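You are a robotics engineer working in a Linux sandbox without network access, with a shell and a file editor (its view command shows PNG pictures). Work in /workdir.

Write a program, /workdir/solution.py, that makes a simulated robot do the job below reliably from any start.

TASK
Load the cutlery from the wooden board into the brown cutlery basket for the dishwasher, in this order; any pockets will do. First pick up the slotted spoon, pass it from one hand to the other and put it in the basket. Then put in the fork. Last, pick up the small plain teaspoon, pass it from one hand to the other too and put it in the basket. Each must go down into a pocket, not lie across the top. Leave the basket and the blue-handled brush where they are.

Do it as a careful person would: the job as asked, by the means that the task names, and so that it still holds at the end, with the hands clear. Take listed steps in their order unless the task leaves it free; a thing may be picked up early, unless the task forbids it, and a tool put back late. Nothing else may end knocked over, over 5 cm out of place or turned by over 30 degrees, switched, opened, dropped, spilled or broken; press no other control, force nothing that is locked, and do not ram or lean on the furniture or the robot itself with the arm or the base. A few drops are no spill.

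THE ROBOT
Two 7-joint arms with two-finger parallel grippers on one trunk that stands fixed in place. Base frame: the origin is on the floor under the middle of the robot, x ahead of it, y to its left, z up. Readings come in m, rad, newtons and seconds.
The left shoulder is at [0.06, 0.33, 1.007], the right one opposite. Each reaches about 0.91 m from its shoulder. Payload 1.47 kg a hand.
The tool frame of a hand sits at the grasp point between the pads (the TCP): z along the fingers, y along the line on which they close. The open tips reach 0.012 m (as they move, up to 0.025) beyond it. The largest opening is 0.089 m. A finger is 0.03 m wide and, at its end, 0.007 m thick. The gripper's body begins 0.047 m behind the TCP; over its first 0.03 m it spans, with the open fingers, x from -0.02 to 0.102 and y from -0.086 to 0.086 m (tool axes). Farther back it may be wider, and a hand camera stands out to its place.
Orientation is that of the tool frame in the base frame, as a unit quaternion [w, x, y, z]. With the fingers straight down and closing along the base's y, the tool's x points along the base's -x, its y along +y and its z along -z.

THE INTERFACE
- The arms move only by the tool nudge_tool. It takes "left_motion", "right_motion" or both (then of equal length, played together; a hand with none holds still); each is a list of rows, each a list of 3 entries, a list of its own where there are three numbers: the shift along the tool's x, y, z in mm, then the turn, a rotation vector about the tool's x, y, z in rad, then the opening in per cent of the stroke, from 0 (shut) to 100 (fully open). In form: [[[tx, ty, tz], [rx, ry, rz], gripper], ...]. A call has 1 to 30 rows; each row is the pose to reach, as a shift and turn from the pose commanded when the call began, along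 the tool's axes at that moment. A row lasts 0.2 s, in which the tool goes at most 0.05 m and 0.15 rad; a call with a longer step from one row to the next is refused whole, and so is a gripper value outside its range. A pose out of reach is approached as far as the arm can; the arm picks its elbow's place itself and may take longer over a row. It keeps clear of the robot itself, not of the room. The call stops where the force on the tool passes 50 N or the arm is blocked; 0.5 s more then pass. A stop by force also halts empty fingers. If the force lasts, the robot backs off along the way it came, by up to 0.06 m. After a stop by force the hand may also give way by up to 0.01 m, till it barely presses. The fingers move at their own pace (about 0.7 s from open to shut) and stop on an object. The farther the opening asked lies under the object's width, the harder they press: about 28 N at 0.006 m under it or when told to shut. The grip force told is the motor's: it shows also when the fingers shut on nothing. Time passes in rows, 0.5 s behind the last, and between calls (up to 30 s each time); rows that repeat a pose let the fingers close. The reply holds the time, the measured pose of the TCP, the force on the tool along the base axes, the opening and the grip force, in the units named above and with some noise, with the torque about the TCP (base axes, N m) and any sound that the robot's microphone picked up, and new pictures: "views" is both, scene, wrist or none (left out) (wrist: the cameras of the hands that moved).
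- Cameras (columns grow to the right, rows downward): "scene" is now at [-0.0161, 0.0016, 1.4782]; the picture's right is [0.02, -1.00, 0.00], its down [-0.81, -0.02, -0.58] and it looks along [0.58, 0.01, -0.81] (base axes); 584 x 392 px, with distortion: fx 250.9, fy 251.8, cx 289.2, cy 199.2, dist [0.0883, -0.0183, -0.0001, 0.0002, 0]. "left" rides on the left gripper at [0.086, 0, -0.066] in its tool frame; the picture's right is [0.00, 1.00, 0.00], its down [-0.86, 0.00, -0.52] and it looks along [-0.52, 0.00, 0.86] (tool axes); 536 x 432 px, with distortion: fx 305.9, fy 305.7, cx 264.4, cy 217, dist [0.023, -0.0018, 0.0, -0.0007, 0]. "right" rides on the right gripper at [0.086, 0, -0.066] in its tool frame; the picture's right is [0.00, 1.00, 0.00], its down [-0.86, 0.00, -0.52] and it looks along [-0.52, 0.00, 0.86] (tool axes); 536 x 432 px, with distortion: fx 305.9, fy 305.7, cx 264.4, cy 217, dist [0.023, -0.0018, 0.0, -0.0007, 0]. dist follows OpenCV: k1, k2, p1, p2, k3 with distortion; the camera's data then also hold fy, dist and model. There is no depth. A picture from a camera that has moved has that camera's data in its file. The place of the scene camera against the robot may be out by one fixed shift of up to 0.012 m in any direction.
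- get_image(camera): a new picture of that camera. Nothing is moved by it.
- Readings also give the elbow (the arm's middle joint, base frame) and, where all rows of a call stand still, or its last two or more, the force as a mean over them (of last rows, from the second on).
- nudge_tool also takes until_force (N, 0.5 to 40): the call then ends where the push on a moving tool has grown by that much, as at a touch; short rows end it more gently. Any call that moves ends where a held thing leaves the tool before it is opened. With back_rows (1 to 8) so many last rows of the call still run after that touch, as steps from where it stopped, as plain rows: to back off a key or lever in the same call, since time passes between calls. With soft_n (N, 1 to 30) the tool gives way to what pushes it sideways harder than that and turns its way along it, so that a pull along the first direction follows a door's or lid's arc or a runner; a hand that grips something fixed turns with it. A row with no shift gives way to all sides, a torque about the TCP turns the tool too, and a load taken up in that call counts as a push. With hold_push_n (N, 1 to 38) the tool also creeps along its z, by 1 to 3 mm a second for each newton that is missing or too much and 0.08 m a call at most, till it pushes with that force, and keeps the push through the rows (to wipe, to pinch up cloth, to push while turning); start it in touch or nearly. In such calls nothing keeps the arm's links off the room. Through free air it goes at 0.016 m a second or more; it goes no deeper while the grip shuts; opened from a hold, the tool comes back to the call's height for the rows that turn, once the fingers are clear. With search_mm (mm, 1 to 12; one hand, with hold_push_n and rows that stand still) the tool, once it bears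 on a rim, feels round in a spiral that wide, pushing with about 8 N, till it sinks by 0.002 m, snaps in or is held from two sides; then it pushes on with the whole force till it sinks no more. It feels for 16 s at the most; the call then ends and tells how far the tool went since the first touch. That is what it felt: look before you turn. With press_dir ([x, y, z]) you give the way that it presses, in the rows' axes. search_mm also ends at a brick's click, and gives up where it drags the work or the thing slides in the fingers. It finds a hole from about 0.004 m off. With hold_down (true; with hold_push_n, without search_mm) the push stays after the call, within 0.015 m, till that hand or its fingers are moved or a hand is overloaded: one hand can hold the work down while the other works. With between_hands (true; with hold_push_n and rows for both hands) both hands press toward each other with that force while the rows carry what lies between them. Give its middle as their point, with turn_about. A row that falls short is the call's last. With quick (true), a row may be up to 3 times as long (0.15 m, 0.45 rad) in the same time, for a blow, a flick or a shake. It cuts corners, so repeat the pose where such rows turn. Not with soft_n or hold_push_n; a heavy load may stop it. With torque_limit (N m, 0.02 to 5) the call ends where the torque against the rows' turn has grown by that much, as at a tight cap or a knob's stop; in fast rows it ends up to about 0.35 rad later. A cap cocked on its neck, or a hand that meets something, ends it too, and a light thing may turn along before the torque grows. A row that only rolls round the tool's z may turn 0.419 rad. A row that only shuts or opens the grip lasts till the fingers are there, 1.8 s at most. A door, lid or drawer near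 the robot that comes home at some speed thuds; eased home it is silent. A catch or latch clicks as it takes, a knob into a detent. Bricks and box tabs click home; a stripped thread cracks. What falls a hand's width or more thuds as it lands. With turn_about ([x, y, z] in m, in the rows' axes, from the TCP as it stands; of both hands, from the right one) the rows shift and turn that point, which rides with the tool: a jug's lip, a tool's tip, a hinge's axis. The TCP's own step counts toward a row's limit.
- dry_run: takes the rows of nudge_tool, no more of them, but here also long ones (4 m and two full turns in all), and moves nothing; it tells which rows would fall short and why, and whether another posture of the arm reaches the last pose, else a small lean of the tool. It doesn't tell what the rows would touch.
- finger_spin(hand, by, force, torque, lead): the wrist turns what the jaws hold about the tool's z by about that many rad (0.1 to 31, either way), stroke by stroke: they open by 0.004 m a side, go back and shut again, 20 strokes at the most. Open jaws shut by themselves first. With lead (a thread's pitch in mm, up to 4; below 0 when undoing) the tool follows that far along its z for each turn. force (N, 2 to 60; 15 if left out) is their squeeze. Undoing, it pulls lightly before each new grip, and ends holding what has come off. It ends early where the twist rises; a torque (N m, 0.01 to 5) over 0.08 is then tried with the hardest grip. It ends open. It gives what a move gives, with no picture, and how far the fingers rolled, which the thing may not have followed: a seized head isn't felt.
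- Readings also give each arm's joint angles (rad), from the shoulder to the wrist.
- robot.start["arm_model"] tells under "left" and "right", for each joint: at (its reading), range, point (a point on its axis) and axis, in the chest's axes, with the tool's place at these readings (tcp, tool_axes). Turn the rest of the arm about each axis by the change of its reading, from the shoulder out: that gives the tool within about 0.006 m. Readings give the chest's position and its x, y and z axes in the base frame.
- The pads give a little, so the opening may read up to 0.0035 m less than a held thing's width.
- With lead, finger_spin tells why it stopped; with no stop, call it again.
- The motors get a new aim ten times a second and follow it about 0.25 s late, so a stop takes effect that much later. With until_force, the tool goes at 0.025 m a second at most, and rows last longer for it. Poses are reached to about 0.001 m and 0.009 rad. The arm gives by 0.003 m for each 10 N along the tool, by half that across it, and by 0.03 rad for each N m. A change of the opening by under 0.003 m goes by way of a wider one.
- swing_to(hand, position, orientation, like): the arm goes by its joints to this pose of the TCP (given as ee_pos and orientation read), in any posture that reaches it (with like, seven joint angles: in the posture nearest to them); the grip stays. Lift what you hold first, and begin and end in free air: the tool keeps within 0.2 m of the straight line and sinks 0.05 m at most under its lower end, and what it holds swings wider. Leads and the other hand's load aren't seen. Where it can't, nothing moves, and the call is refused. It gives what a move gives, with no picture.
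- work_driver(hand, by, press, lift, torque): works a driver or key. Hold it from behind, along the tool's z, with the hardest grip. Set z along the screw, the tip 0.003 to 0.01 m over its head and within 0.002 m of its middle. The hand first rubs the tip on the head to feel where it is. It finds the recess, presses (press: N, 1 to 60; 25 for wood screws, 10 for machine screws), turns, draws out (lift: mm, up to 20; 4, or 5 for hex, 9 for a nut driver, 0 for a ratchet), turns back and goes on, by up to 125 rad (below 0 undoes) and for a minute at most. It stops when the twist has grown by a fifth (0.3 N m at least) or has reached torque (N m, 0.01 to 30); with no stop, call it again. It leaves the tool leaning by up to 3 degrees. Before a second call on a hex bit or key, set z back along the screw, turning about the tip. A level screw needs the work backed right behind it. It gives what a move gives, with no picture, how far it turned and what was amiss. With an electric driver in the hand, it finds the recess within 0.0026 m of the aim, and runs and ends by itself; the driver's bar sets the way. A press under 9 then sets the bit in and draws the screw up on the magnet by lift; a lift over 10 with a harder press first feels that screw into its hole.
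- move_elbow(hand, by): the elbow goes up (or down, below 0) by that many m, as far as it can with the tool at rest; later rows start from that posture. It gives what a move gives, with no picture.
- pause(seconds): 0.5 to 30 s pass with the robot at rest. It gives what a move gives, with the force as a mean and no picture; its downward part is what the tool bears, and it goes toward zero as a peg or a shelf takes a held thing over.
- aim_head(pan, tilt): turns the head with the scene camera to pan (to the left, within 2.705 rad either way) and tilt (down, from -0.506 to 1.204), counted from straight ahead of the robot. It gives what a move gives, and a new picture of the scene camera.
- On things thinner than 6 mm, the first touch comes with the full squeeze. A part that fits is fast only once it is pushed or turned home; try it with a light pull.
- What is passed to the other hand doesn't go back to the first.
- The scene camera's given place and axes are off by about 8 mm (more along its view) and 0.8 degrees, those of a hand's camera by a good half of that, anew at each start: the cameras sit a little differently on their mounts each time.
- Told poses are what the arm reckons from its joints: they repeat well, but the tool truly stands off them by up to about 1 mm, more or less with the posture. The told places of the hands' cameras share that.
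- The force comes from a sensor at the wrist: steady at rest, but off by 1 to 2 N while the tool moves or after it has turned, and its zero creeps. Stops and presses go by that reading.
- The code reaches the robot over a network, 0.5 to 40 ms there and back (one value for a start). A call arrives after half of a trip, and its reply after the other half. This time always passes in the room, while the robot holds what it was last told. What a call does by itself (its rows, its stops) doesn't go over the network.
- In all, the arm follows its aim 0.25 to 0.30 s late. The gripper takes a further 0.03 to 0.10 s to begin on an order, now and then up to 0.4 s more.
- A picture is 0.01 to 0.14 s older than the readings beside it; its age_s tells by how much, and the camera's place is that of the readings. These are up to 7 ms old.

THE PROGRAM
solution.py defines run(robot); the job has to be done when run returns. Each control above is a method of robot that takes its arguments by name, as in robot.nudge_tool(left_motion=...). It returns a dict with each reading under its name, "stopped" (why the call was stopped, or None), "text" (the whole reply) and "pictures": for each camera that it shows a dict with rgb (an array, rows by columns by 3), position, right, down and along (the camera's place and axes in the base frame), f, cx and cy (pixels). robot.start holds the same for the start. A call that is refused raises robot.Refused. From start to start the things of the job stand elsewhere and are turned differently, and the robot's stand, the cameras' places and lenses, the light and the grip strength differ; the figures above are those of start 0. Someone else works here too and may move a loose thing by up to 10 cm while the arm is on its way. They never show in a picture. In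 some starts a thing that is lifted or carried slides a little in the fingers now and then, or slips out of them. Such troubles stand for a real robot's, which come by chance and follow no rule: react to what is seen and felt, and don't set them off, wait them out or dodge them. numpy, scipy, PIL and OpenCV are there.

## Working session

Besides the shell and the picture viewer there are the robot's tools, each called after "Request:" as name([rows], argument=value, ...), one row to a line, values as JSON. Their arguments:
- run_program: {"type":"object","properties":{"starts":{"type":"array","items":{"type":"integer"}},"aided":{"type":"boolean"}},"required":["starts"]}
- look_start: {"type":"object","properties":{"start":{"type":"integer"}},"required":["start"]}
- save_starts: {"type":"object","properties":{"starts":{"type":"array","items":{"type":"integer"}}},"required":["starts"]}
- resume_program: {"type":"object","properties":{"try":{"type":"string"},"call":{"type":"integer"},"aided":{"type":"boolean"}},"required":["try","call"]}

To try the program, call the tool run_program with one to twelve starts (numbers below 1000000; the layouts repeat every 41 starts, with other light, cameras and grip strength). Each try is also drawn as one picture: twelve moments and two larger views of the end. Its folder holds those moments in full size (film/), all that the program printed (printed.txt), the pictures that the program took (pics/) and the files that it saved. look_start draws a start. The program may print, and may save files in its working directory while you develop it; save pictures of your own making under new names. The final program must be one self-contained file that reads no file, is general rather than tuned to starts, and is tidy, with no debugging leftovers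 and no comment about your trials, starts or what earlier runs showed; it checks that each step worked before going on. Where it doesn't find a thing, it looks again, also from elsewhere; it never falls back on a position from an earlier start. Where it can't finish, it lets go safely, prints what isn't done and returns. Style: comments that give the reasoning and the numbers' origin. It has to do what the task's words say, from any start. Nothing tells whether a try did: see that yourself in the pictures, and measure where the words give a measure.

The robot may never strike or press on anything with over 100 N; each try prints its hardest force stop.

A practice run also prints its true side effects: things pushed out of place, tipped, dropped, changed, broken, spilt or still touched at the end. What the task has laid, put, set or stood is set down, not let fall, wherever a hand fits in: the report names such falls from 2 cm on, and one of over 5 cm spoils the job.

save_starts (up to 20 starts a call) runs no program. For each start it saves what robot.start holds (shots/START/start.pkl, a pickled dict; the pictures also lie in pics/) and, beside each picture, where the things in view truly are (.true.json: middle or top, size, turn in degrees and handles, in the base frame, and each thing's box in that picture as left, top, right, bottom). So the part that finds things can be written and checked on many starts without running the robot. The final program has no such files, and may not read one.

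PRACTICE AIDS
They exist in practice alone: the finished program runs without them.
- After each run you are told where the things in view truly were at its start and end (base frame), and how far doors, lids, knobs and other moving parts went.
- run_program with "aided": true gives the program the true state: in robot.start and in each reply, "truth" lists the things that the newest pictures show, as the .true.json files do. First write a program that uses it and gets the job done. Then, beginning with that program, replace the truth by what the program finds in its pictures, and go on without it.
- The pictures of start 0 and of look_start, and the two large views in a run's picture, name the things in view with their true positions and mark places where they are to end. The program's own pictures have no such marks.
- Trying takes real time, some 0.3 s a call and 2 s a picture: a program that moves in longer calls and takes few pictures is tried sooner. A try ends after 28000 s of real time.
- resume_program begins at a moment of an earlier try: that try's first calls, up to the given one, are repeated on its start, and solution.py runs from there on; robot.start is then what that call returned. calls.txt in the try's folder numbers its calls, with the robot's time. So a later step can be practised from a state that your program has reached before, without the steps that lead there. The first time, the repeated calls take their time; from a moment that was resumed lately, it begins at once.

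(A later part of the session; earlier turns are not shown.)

```bash
cd /workdir; cat src/10_geometry.py src/20_things.py src/30_vision.py
```

```text
import heapq
import itertools
from collections import namedtuple
from contextlib import suppress

import cv2
import numpy as np
from numpy.lib.stride_tricks import sliding_window_view
from numpy.linalg import inv, norm
from scipy.ndimage import maximum_filter1d
from scipy.spatial.distance import cdist
from scipy.spatial.transform import Rotation

# ------------------------------------------------------------------------------------------
# Geometry. A pose is a 4 x 4 matrix; lengths are in m, angles in rad.
# ------------------------------------------------------------------------------------------

X, Y, Z = np.eye(3)
DEG = np.pi / 180
NOTHING = np.zeros((0, 3))


def shift(vector):
    """The pose that shifts by a vector; an array of vectors gives an array of poses."""
    pose = np.zeros(np.shape(vector)[:-1] + (4, 4)) + np.eye(4)
    pose[..., :3, 3] = vector
    return pose


def turn(rotation_vector):
    pose = np.eye(4)
    pose[:3, :3] = cv2.Rodrigues(np.array(rotation_vector, float))[0]
    return pose


def turn_of(pose):
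    return Rotation.from_matrix(pose[:3, :3]).as_rotvec()


def yaw_of(vector):
    return np.arctan2(vector[1], vector[0])


def wrap(angle):
    return (angle + np.pi) % (2 * np.pi) - np.pi


def unit(vectors):
    return vectors / np.maximum(norm(vectors, axis=-1, keepdims=True), 1e-9)


def dot(these, those):
    return np.sum(these * those, axis=-1)


def apply(pose, points):
    return np.asarray(points) @ pose[:3, :3].T + pose[:3, 3]


def along(corners, spacing):
    """Evenly spaced points on the line through the corners."""
    corners = np.asarray(corners, float)
    run = np.r_[0, np.cumsum(norm(np.diff(corners, axis=0), axis=1))]
    at = np.linspace(0, run[-1], int(run[-1] / spacing) + 2)
    return np.column_stack([np.interp(at, run, column) for column in corners.T])


def degrees(*values):
    return np.array(values) * DEG


def fingers_down(yaw, lean=0.0, cant=0.0):
    """The tool's turn with the camera's side toward yaw. A lean tips the fingers to that side,
    a cant tips them along the line on which they close."""
    return turn(Z * yaw) @ turn(X * (np.pi + cant)) @ turn(Y * lean)


def penalty(value, fine, limit):
    """A cost for planning: 0 up to `fine`, 1 at `limit`, and infinite beyond it."""
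    part = (value - fine) / (limit - fine)
    return np.where(part > 1, np.inf, np.maximum(part, 0) ** 2)


# ------------------------------------------------------------------------------------------
# The shapes of the things and of the hand.
# ------------------------------------------------------------------------------------------

class Piece:
    """A piece of cutlery. Its frame lies on the board under the handle's end, x toward the head.

    The profile is in mm, as measured on the piece from above and from the side: the distance from
    the handle's end, half the width there, the height of the edges, and how far the middle sags
    under them."""

    THICKNESS = 0.0025

    def __init__(self, name, to_pass, necks, ends, profile):
        self.name = name
        self.to_pass = to_pass  # whether the task has it go from hand to hand
        self.necks = necks      # where to grip it so that the handle stays free for the other hand
        self.ends = ends        # where to grip it so that the far end reaches down into a pocket
        self.profile = np.array(profile) / 1000
        self.length = self.profile[-1, 0]
        self.middle = self.point(self.length / 2)
        distance, half, height, sag = along(self.profile, 0.003).T
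        # Each cross-section as three points: one edge, the middle, the other edge.
        self.sections = np.stack([np.c_[distance, -half, height],
                                  np.c_[distance, 0 * half, height - sag],
                                  np.c_[distance, half, height]], axis=1)
        self.points = self.sections[::2].reshape(-1, 3)

    def point(self, distance):
        return np.array([distance, 0, np.interp(distance, *self.profile[:, [0, 2]].T)])

    def distance(self, pose, other):
        """How far apart two poses of it are, where they differ most."""
        return norm(apply(pose - other, self.points), axis=1).max()

    def outline(self, eye):
        """Its outline, anticlockwise as seen from a point of its own frame."""
        across = unit(np.cross(eye - self.middle, X))
        spread, each = self.sections @ across, np.arange(len(self.sections))
        swell = 0.5 * self.THICKNESS * across[2] * Z
        right = self.sections[each, spread.argmin(axis=1)] - swell
        left = self.sections[each, spread.argmax(axis=1)] + swell
        return [np.vstack([right, left[::-1], right[:1]])]


SLOTTED_SPOON = Piece("slotted spoon", True, (0.096, 0.084, 0.106, 0.072), (0.057, 0.048, 0.066), [
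    (0, 1, 1.5, 0), (2, 4.7, 1.5, 0), (6, 8, 1.5, 0), (11.5, 9.3, 1.5, 0), (16, 11.7, 1.5, 0),
    (22, 12, 1.6, 0), (30, 11, 2.2, 0), (36, 8.5, 2.7, 0), (42, 7.2, 3.2, 0), (57, 7.8, 4.4, 0),
    (65, 6.8, 5, 0), (73, 5.3, 5.6, 0), (94, 4.2, 7, 0), (110, 3.4, 7.5, 0), (116, 4, 7.4, 0),
    (125, 5.5, 7, 0), (128, 11, 8, 4), (133, 16.5, 9.5, 7), (140, 20.7, 11, 10),
    (148, 23.3, 12.7, 12), (157, 24, 14.5, 13), (166, 22.8, 16.2, 12), (174, 19.8, 17.8, 10),
    (181, 14.5, 18.8, 7), (186, 8, 19.3, 3), (188, 2, 19.5, 0)])
FORK = Piece("fork", False, (0.085, 0.070), (0.150, 0.140, 0.032), [
    (0, 1, 1.5, 0), (1.5, 3, 1.5, 0), (5, 5.5, 1.4, 0), (12, 6.4, 1.2, 0), (22, 6.6, 2, 0),
    (35, 6.1, 3.4, 0), (53, 4.9, 5.4, 0), (67, 3.8, 7, 0), (87, 2.8, 9.3, 0), (100, 2.5, 9.8, 0),
    (107, 2.5, 8, 0), (112, 3.2, 5.5, 0), (116, 6.5, 3.8, 0), (121, 10.5, 2, 0),
    (126, 11.5, 1.3, 0), (140, 11.2, 3.8, 0), (155, 10.3, 9.6, 0), (171, 8.7, 19, 0)])
TEASPOON = Piece("teaspoon", True, (0.072, 0.064, 0.078), (0.040, 0.030, 0.050), [
    (0, 1, 2.5, 0), (2, 3.3, 2.2, 0), (5, 4.5, 1.8, 0), (10, 4.5, 1.3, 0), (20, 4.1, 2, 0),
    (33, 3.7, 4, 0), (47, 3.1, 6.6, 0), (67, 2.4, 10.5, 0), (80, 2, 12.3, 0), (87, 1.9, 13, 0),
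    (94, 3.2, 12.5, 0), (97, 7.5, 11.7, 4), (101, 11, 11, 7), (107, 13.5, 10.2, 8.5),
    (114, 14.3, 9.5, 9), (121, 13.5, 9.6, 8.5), (128, 11.2, 9.7, 7), (134, 8, 9.9, 5),
    (138, 4.8, 10, 2), (140, 2, 10, 0)])
PIECES = (SLOTTED_SPOON, FORK, TEASPOON)  # in the task's order


class Box:
    """An upright box that may taper. Its frame is at the middle of its top, x along its length."""

    def __init__(self, half, foot_half, height):
        self.half, self.foot_half, self.height = np.array(half), np.array(foot_half), height
        self.corners = np.vstack([rectangle(half)[:4], rectangle(foot_half, -height)[:4]])

    def outline(self, eye):
        """Its outline, anticlockwise as seen from a point of its own frame above it."""
        rays = self.corners - eye
        order = cv2.convexHull(np.float32(rays[:, :2] / -rays[:, 2:]), returnPoints=False)[:, 0]
        return [along(self.corners[[*order, order[0]]], 0.006)]


def rectangle(half, z=0.0):
    """The corners, anticlockwise and back to the first."""
    signs = [(-1, -1), (1, -1), (1, 1), (-1, 1), (-1, -1)]
    return np.array([[sx * half[0], sy * half[1], z] for sx, sy in signs])


# All these sizes are measured on the things themselves.
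BOARD = Box((0.2857, 0.2232), (0.2857, 0.2232), 0.012)
BASKET = Box((0.2035, 0.086), (0.193, 0.074), 0.133)
POCKETS = np.array([(x, y, 0) for x in (-0.144, -0.049, 0.049, 0.144) for y in (-0.037, 0.037)])
POCKET_HALF = np.array([0.045, 0.035])  # free from the rim down to the floor
POCKET_DEPTH = 0.127
BRUSH_HEIGHT = 0.04

# What a hand can meet of the basket: its outer walls, and the tops of the rim and the dividers.
BASKET_POINTS = np.vstack([along(line, 0.012) for line in [
    *(rectangle(BASKET.half - 0.004, -depth) for depth in (0.025, 0.05, 0.075, 0.1)),
    rectangle(BASKET.half - 0.001), rectangle(BASKET.half - 0.008),
    [(-0.192, 0, -0.006), (0.192, 0, -0.006)],
    *([(x, -0.073, -0.006), (x, 0.073, -0.006)] for x in (-0.098, 0.0, 0.098))]])

STROKE = 0.089
PAD_HALF = 0.015      # half a finger's width, along the tool's x
LINK_RADIUS = 0.07    # of the wrist and the forearm, with 1 cm to spare
EMPTY = 0.0012        # the thinnest hold reads 2.7 mm, and fingers shut on nothing read 0
RELEASE_PLAY = 0.018  # the fingers open by this much to let go


def tip_reach(opening):
    """How far the tips reach beyond the TCP: the fingers swing on links 55 mm long."""
    return np.sqrt(0.055**2 - (opening / 2 - 0.009) ** 2) - 0.0297


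def hand_boxes(opening):
    """The hand as boxes in the tool frame, each as its lowest and highest corner.

    From the gripper's data, and from the hand's outline as the other hand's camera shows it."""
    half, tip = opening / 2, tip_reach(opening)
    return np.array([
        ((-PAD_HALF, half, tip - 0.025), (PAD_HALF, half + 0.007, tip)),             # finger tips
        ((-PAD_HALF, -half - 0.007, tip - 0.025), (PAD_HALF, -half, tip)),
        ((-PAD_HALF, half, tip - 0.055), (PAD_HALF, half + 0.016, tip - 0.018)),     # fingers
        ((-PAD_HALF, -half - 0.016, tip - 0.055), (PAD_HALF, -half, tip - 0.018)),
        ((-0.012, half, -0.08), (0.012, half + 0.052, tip - 0.05)),                  # links
        ((-0.012, -half - 0.052, -0.08), (0.012, -half, tip - 0.05)),
        ((-0.028, -0.053, -0.08), (0.028, 0.053, -0.043)),                           # palm
        ((-0.04, -0.053, -0.29), (0.04, 0.053, -0.08)),                              # body, wrist
        ((-0.06, -0.02, -0.12), (-0.03, 0.02, -0.078)),                              # box behind
        ((0.03, -0.018, -0.125), (0.108, 0.018, -0.06))])                            # camera


def box_points(boxes, count=2):
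    """Points that fill the boxes, so many to an edge: 2 gives the corners."""
    parts = np.array(list(itertools.product(np.linspace(0, 1, count), repeat=3)))
    return (boxes[:, :1] + parts * (boxes[:, 1:] - boxes[:, :1])).reshape(-1, 3)


def gap_to_boxes(boxes, points, ample=0.05):
    low, high = boxes[:, 0].min(axis=0) - ample, boxes[:, 1].max(axis=0) + ample
    points = points[((points > low) & (points < high)).all(axis=1)]
    outside = np.maximum(boxes[:, None, 0] - points, points - boxes[:, None, 1])
    return norm(np.maximum(outside, 0), axis=2).min(initial=ample)


def gap_to_line(start, end, points):
    way = end - start
    part = np.clip((points - start) @ way / (way @ way), 0, 1)
    return norm(points - start - part[:, None] * way, axis=1).min()


class Counter:
    """What the robot knows of the things on the counter."""

    def __init__(self, board, basket):
        self.board, self.basket = board, basket  # their poses
        self.blue, self.brush = 0.0, NOTHING     # a plan of where it is blue, and points over that
        self.lying = {}                          # the pose of each piece that was seen lying
        self.loaded = {}                         # the pocket of each piece in the basket
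        self.strays = []                         # those of them that fell in unseen
        self.tried = []                          # the grips that have failed since one last held

    @property
    def level(self):
        return self.board[2, 3]

    def ground(self, points):
        """The height of what is under the points: the board, or the counter if all are off it."""
        local = apply(inv(self.board), points)[..., :2]
        on_board = (np.abs(local) < BOARD.half + 0.003).all(axis=-1).any()
        return self.level - (0 if on_board else BOARD.height)

    def from_basket(self, points):
        """The level vectors to the points from the nearest place of the basket."""
        local = apply(inv(self.basket), points)[..., :2]
        return (local - np.clip(local, -BASKET.half, BASKET.half)) @ self.basket[:3, :2].T

    def obstacles(self, but=None):
        """Points on all that the hands must keep off."""
        points = [apply(self.basket, BASKET_POINTS), self.brush]
        points += [apply(pose, piece.points) for piece, pose in self.lying.items() if piece != but]
        for piece, pocket in self.loaded.items():  # it may stand upright or lean out any way
            for spread, part in ((0.4, 1.0), (1.0, 1.0), (1.4, 0.7)):
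                ring = rectangle(spread * POCKET_HALF, part * (piece.length - POCKET_DEPTH))
                points.append(apply(self.basket, POCKETS[pocket] + along(ring, 0.012)))
        return np.vstack(points)

    def skyline(self):
        """The obstacles to fast moves. For these, a stray piece may stand in any pocket."""
        top = max((piece.length - POCKET_DEPTH for piece in self.strays), default=0)
        lid = BASKET_POINTS[BASKET_POINTS[:, 2] > -0.01][::2] + top * Z
        return np.vstack([self.obstacles(), apply(self.basket, lid)])


# ------------------------------------------------------------------------------------------
# Seeing. Colours give a map, from 0 to 1, of where a kind of thing is in a picture (NaN where
# the picture cannot tell). A known outline is searched for in that map and then fitted to it.
# ------------------------------------------------------------------------------------------

def ramp(values, zero, one):
    return np.clip((values - zero) / (one - zero), 0, 1)


def blurred(image, sigma):
    return cv2.GaussianBlur(np.float32(image), (0, 0), sigma)


def morphed(image, operation, width):
    """One of OpenCV's morphological operations, with a disc so many pixels wide."""
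    radius = int(width / 2)
    disc = cv2.getStructuringElement(cv2.MORPH_ELLIPSE, (2 * radius + 1,) * 2)
    padded = cv2.morphologyEx(np.pad(np.float32(image), radius, "edge"), operation, disc)
    return padded[radius:radius + image.shape[0], radius:radius + image.shape[1]]


def colour_cast(rgb, known):
    """A camera's tint, from the commonest hue of what is bright and nearly grey in its picture.

    With hardly any grey in view, the tint known so far stands."""
    pixels = blurred(rgb, 1.5).reshape(-1, 3)
    pixels = pixels[(pixels.min(axis=1) > 60) & (pixels.max(axis=1) < 250)]
    warmth = np.log(pixels[:, 0] / pixels[:, 2])
    counts, edges = np.histogram(warmth, 26, (-0.3, 0.22))  # wood is 0.5 warmer than grey
    grey = pixels[np.abs(warmth - edges[counts.argmax()] - 0.01) < 0.04]
    return np.median(grey / grey[:, 1:2], axis=0) if len(grey) > 0.05 * rgb[..., 0].size else known


def surroundings(image, valid, size):
    """The median of the valid pixels within a window this many pixels wide."""
    small, weight = (cv2.resize(np.float32(layer), None, fx=15 / size, fy=15 / size,
                                interpolation=cv2.INTER_AREA) for layer in (image * valid, valid))
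    small = np.pad(np.where(weight > 0.5, small / (weight + 1e-6), np.nan), 7,
                   constant_values=np.nan)
    windows = np.sort(sliding_window_view(small, (15, 15)).reshape(*weight.shape, -1))
    middle = np.isfinite(windows).sum(axis=2, keepdims=True) // 2  # NaN sorts last
    return cv2.resize(np.nan_to_num(np.take_along_axis(windows, middle, 2)), image.shape[::-1])


class Picture:
    def __init__(self, data, pose, cast):
        self.data, self.pose = data, pose
        self.rgb = blurred(data["rgb"] / cast, 0.6)
        self.hidden = np.zeros(self.rgb.shape[:2], bool)  # by the camera's own hand

    def project(self, points):
        return project(self.data, apply(inv(self.pose), points))

    def covered_by(self, points, margin=0):
        """The pixels within the points' convex hull, widened by so many pixels."""
        mask = np.zeros(self.hidden.shape, np.uint8)
        hull = cv2.convexHull(np.int32(np.round(self.project(points))))
        cv2.fillConvexPoly(mask, hull, 1)
        return cv2.dilate(mask, np.ones((2 * margin + 1,) * 2)) > 0

    def seen(self, evidence):
        return np.float32(np.where(self.hidden, np.nan, evidence))

    def _hues(self):
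        red, green, blue = np.moveaxis(np.log(blurred(self.rgb, 0.8) + 3), 2, 0)
        return red - green, green - blue

    # Measured with the tint removed: log(red / green) is 0.18 on wood and basket alike, and
    # log(green / blue) 0.34 on wood and 0.19 on the basket. Green reads 120 to 180 on wood,
    # 40 to 70 on the basket's walls and up to 120 on its rim.

    def wood(self):
        redness, yellowness = self._hues()
        return self.seen(ramp(redness + yellowness, 0.1, 0.3) * ramp(self.rgb[..., 1], 70, 100))

    def basket(self):
        redness, yellowness = self._hues()
        woodiness = blurred(self.rgb[..., 1], 1.0) + 200 * (yellowness - redness)
        brown = ramp(redness + yellowness, 0.12, 0.26) * ramp(woodiness, 150, 120)
        # Closing fills the holes in its walls.
        return self.seen(cv2.morphologyEx(np.float32(brown), cv2.MORPH_CLOSE, np.ones((5, 5))))

    def dark(self):
        return np.float32(ramp(self.rgb[..., 0], 170, 30))

    def blue(self):
        return self.seen(ramp(sum(self._hues()), -0.3, -0.5))

    def steel(self, counter):
        """Steel is grey on the board, and darker or brighter than the counter off it."""
        metre = self.data["f"] / (self.pose[2, 3] - counter.level)  # in pixels
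        free = (self.blue() < 0.3) & ~self.covered_by(apply(counter.basket, BASKET.corners), 3)
        on = free & self.covered_by(apply(counter.board, rectangle(BOARD.half - 0.007)))
        off = free & ~self.covered_by(apply(counter.board, BOARD.corners), 3)
        yellow, light = self.rgb[..., 0] - self.rgb[..., 2], self.rgb.mean(axis=2)
        wood = surroundings(yellow, on, 0.11 * metre)  # twice the widest piece
        greyness = np.clip(1 - yellow / np.maximum(wood, 25), 0, 1)
        # The bare counter is what is left without glints and without dark things of a piece's
        # width. That keeps the basket's shadow and the step down to the dark floor. The disc
        # stays half on the counter, or a piece against the basket would merge with it.
        bare = morphed(light, cv2.MORPH_OPEN, 0.012 * metre) * off
        bare = morphed(bare, cv2.MORPH_DILATE, 0.055 * metre)
        bare[morphed(off, cv2.MORPH_DILATE, 0.016 * metre) == 0] = 255
        bare = morphed(bare, cv2.MORPH_ERODE, 0.055 * metre)
        oddness = ramp(np.abs(light - bare), 0, 0.25 * bare + 25) * off
        oddness = morphed(oddness, cv2.MORPH_CLOSE, 5) * ramp(bare, 60, 90)  # the floor: under 75
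        return np.float32(np.where(on, greyness, np.where(off, oddness, np.nan)))


def project(lens, points):
    """Pixels of points given in a camera's frame, by OpenCV's lens model."""
    x, y = np.moveaxis(points[..., :2] / np.maximum(points[..., 2:], 0.005), -1, 0)
    k1, k2, p1, p2, k3 = lens.get("dist", np.zeros(5))
    r2 = x * x + y * y
    inside = np.minimum(r2, 4)  # the model holds only about as far as the picture reaches
    stretch = 1 + inside * (k1 + inside * (k2 + inside * k3))
    u = x * stretch + (r2 < 4) * (2 * p1 * x * y + p2 * (r2 + 2 * x * x))
    v = y * stretch + (r2 < 4) * (2 * p2 * x * y + p1 * (r2 + 2 * y * y))
    return np.stack([lens["f"] * u + lens["cx"], lens.get("fy", lens["f"]) * v + lens["cy"]], -1)


def sample(evidence, pixels):
    return cv2.remap(evidence, np.float32(pixels), None, cv2.INTER_LINEAR, borderValue=np.nan)


def plan_grid(centre, half, spacing):
    """Points of a level plane, rows along y and columns along x."""
    steps = np.arange(-half, half, spacing)
    x, y = np.meshgrid(steps, steps)
    return np.dstack([x, y, 0 * x]) + centre


def search(plan, grid, outline, yaws, edge, count):
    """The best places of a closed outline in a map seen from above, as poses of its frame.

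    The template is positive inside the outline and negative outside, to about `edge` from it."""
    spacing = grid[0, 1, 0] - grid[0, 0, 0]
    reach = int((norm(outline[:, :2], axis=1).max() + 2.5 * edge) / spacing)
    known = np.isfinite(plan)
    plan = np.nan_to_num(plan)
    plan = known * (plan - blurred(plan, edge / spacing) / (blurred(known, edge / spacing) + 1e-3))
    plan = np.pad(blurred(plan, 0.25 * edge / spacing), reach)
    found = []
    for yaw in yaws:
        shape = np.zeros((2 * reach + 1,) * 2, np.uint8)
        corners = apply(turn(Z * yaw), outline)[:, :2] / spacing + reach
        cv2.fillPoly(shape, [np.int32(16 * corners)], 1, shift=4)
        match = cv2.matchTemplate(plan, np.float32(shape), cv2.TM_CCORR)
        for _ in range(2):
            _, score, _, (column, row) = cv2.minMaxLoc(match)
            found.append((score, yaw, grid[row, column]))
            cv2.circle(match, (column, row), reach // 3, 0, -1)
    best = []
    for _, yaw, place in sorted(found, key=lambda entry: -entry[0]):
        if all(norm(place - other) > 0.02 or abs(wrap(yaw - angle)) > 0.3 for angle, other in best):
            best.append((yaw, place))
    return [shift(place) @ turn(Z * yaw) for yaw, place in best[:count]]


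def edge_contrasts(outline, pose, picture, evidence, offsets):
    """Points of the outline, their outward normals in the picture, and how much the evidence
    falls off across the outline if that is moved outward by each offset (pixels)."""
    lines = [apply(pose, line) for line in outline(apply(inv(pose), picture.pose[:3, 3]))]
    starts, ends = (np.vstack([line[cut] for line in lines]) for cut in (np.s_[:-1], np.s_[1:]))
    a, b = picture.project(starts), picture.project(ends)
    normals = unit(b - a)[:, ::-1] * [-1, 1]
    inner, outer = (sample(evidence, (a + b)[:, None] / 2
                           + normals[:, None] * (offsets + side)[:, None]) for side in (-1.5, 1.5))
    return (starts + ends) / 2, normals, inner - outer


def agreement(outline, pose, picture, evidence):
    """How much of the outline shows in the evidence, from 0 to 1. A fifth may be hidden."""
    contrast = edge_contrasts(outline, pose, picture, evidence, np.array([-1.0, 0, 1]))[2]
    shown = ramp(contrast.max(axis=1), 0.08, 0.35)
    return np.nansum(shown) / max(np.isfinite(shown).sum(), 0.8 * len(shown))


def fit(outline, pose, views, freedom, pivot=np.zeros(3), reach=12):
    """Move a pose until its outline lies on the edges in the (picture, evidence) views.

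    Each point looks up to `reach` pixels along its normal for an edge; then the pose takes a
    least squares step toward those. The freedom is how far it may be expected to be off: along
    (m) and about (rad) the base's axes. Returns the pose and its mean agreement."""
    nudges = [shift(1e-4 * axis) for axis in (X, Y, Z)] + [turn(1e-4 * axis) for axis in (X, Y, Z)]
    freedom, gone = np.array(freedom), np.zeros(6)
    for span in np.geomspace(reach, 2, 9):
        offsets = np.linspace(-span, span, 2 * int(max(span, 8)) + 1)
        centre = apply(pose, pivot)
        slopes, misses, weights = [], [], []
        for picture, evidence in views:
            points, normals, contrast = edge_contrasts(outline, pose, picture, evidence, offsets)
            contrast = np.nan_to_num(contrast) * (1 - 0.4 * (offsets / span) ** 2)
            misses.append(offsets[contrast.argmax(axis=1)])
            weights.append(ramp(contrast.max(axis=1), 0.1, 0.4))
            moved = picture.project([apply(nudge, points - centre) + centre for nudge in nudges])
            slopes.append(((moved - picture.project(points)) * normals).sum(axis=2).T / 1e-4)
        slopes, misses, weights = np.vstack(slopes) * freedom, np.hstack(misses), np.hstack(weights)
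        step = np.zeros(6)
        for scale in (1.0, 0.5, 0.3):  # points that disagree with the rest lose their say
            say = slopes.T * weights / (1 + ((misses - slopes @ step) / (scale * span)) ** 2) ** 2
            # Some 20 neighbouring points err together, so the first guess weighs as 20 of them.
            step = np.linalg.solve(say @ slopes + (20 + 4 * span**2) * np.eye(6),
                                   say @ misses - 20 * gone)
        gone += step
        step *= freedom
        pose = shift(centre + step[:3]) @ turn(step[3:]) @ shift(-centre) @ pose
    return pose, np.mean([agreement(outline, pose, *view) for view in views])


def find_box(box, picture, evidence, centre, within, unsure):
    """The pose of a box near the centre, whose height is `unsure` by so much, and its agreement.

    A place is within the box only if it shows so at both the top's and the foot's height."""
    grid = plan_grid(centre, within, 0.008)
    plan = np.minimum(*(sample(evidence, picture.project(grid - drop * Z))
                        for drop in (0, box.height)))
    guesses = search(plan, grid, rectangle(box.foot_half), degrees(*range(0, 180, 3)),
                     box.half.min(), 3)
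    return max((fit(box.outline, guess, [(picture, evidence)], (0.05, 0.05, unsure, 0, 0, 0.2),
                    reach=30) for guess in guesses), key=lambda entry: entry[1])


def likeness(piece, pose, picture, evidence):
    """The correlation of the piece's silhouette with the evidence up to 2 cm around it, reduced
    if that evidence is faint or over a quarter of the piece is out of sight."""
    eye = apply(inv(pose), picture.pose[:3, 3])
    pixels = picture.project(apply(pose, piece.outline(eye)[0]))
    corners = [np.int32(16 * pixels)]
    shape = cv2.fillPoly(np.zeros(evidence.shape, np.uint8), corners, 1, shift=4)
    band = int(0.04 * picture.data["f"] / norm(eye - piece.middle))
    near = np.isfinite(evidence) & (cv2.polylines(shape.copy(), corners, True, 1, band, shift=4) > 0)
    shown = np.isfinite(sample(evidence, pixels[None])).mean()
    if shown < 0.3:
        return 0.0
    (own, shared), (_, its) = np.cov(blurred(shape, 1)[near], evidence[near])
    return shared / np.sqrt(own * max(its, 0.2 * own) + 1e-9) * min(shown / 0.75, 1)


def piece_guesses(piece, views, centre, within):
    """Poses that the piece may have near the centre, as (likeness, piece, pose).

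    After a fall it may lie face up, face down or on either side, so all four are tried."""
    picture, evidence = views[0]
    grid = plan_grid(centre, within, 0.002)
    plan = sample(evidence, picture.project(grid))
    tilt = 0.15 if len(views) > 1 else 0.03  # one view cannot tell how it is tilted
    for rolls in ((0, np.pi), (np.pi / 2,), (-np.pi / 2,)):
        rests = [turn(X * roll) @ shift(-piece.middle) for roll in rolls]
        outline = apply(rests[0], piece.outline(apply(inv(rests[0]), 10 * Z))[0])
        places = search(plan, grid, outline, degrees(*range(0, 360, 5)), 0.008, 3)
        for place, rest in itertools.product(places, rests):
            pose, _ = fit(piece.outline, place @ rest, views, (0.02, 0.02, 0.007, tilt, tilt, 0.2),
                          piece.middle)
            yield np.mean([likeness(piece, pose, *view) for view in views]), piece, pose


def find_pieces(pieces, views, centre, within):
    """The poses of those of the pieces that the views show.

    The pieces are much alike, so the best match of all goes first and uses up its pixels."""
    found = {}
    while len(found) < len(pieces):
        score, piece, pose = max((guess for other in pieces if other not in found
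                                  for guess in piece_guesses(other, views, centre, within)),
                                 key=lambda guess: guess[0])
        if score < 0.7:
            break
        found[piece] = pose
        for picture, evidence in views:
            evidence[picture.covered_by(apply(pose, piece.points), 3)] = np.nan
    return found


def told_pose(data):
    pose = shift(data["position"])
    axes = np.column_stack([data["right"], data["down"], data["along"]])
    pose[:3, :3] = Rotation.from_matrix(axes).as_matrix()
    return pose


class HandCamera:
    """The camera on a hand. It sits up to 1 cm off its told place, more than a grip forgives,
    so it finds its true place from where it sees the hand's own open fingers."""

    def __init__(self, arm):
        self.arm = arm
        self.lens = self._shoot()
        self.told_mount = self.mount = inv(arm.pose) @ told_pose(self.lens)
        self.cast = colour_cast(self.lens["rgb"], np.ones(3))
        self.fingers = 1.0  # what was dark in all pictures so far, whatever the background
        self.calibrated = False

    def _shoot(self):
        return self.arm.robot.get_image(camera=self.arm.side)["pictures"][self.arm.side]

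    def _calibrate(self, data):
        picture = Picture(data, self.told_mount, self.cast)
        self.fingers = np.minimum(self.fingers, picture.dark())
        tool, seen = fit(finger_outline, np.eye(4), [(picture, self.fingers)],
                         (0.01, 0.01, 0.01, 0, 0, 0), reach=40)
        if seen > 0.8:  # one finger alone gives 0.5
            self.mount, self.calibrated = inv(tool) @ self.told_mount, True

    def blind(self, opening):
        """The pixels that the fingers, their links and what they hold cover."""
        picture = Picture(self.lens, self.mount, self.cast)
        parts = [box_points(box[None]) for box in hand_boxes(opening)[:6]] + [self.arm.load]
        return np.any([picture.covered_by(part, 5) for part in parts if len(part)], axis=0)

    def picture(self):
        data = self._shoot()
        self.cast = colour_cast(data["rgb"], self.cast)
        if self.arm.opening > STROKE - 0.001:
            self._calibrate(data)
        picture = Picture(data, self.arm.pose @ self.mount, self.cast)
        picture.hidden = self.blind(self.arm.opening)
        return picture


def finger_outline(_eye):
    """The edges of the fully open fingers that the hand's camera sees against the background."""
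    inner, outer, tip = STROKE / 2, STROKE / 2 + 0.0065, 0.0115
    edges = np.array([[(-PAD_HALF, inner, -0.02), (-PAD_HALF, inner, 0.008)],
                      [(-0.011, inner, tip), (0.011, inner, tip)],
                      [(0.014, inner + 0.002, tip), (0.014, outer, tip)],
                      [(PAD_HALF, outer, 0.008), (PAD_HALF, outer, -0.005)]])
    return [along(edge, 0.0005) for edge in [*edges[:, ::-1], *edges * [1, -1, 1]]]
```

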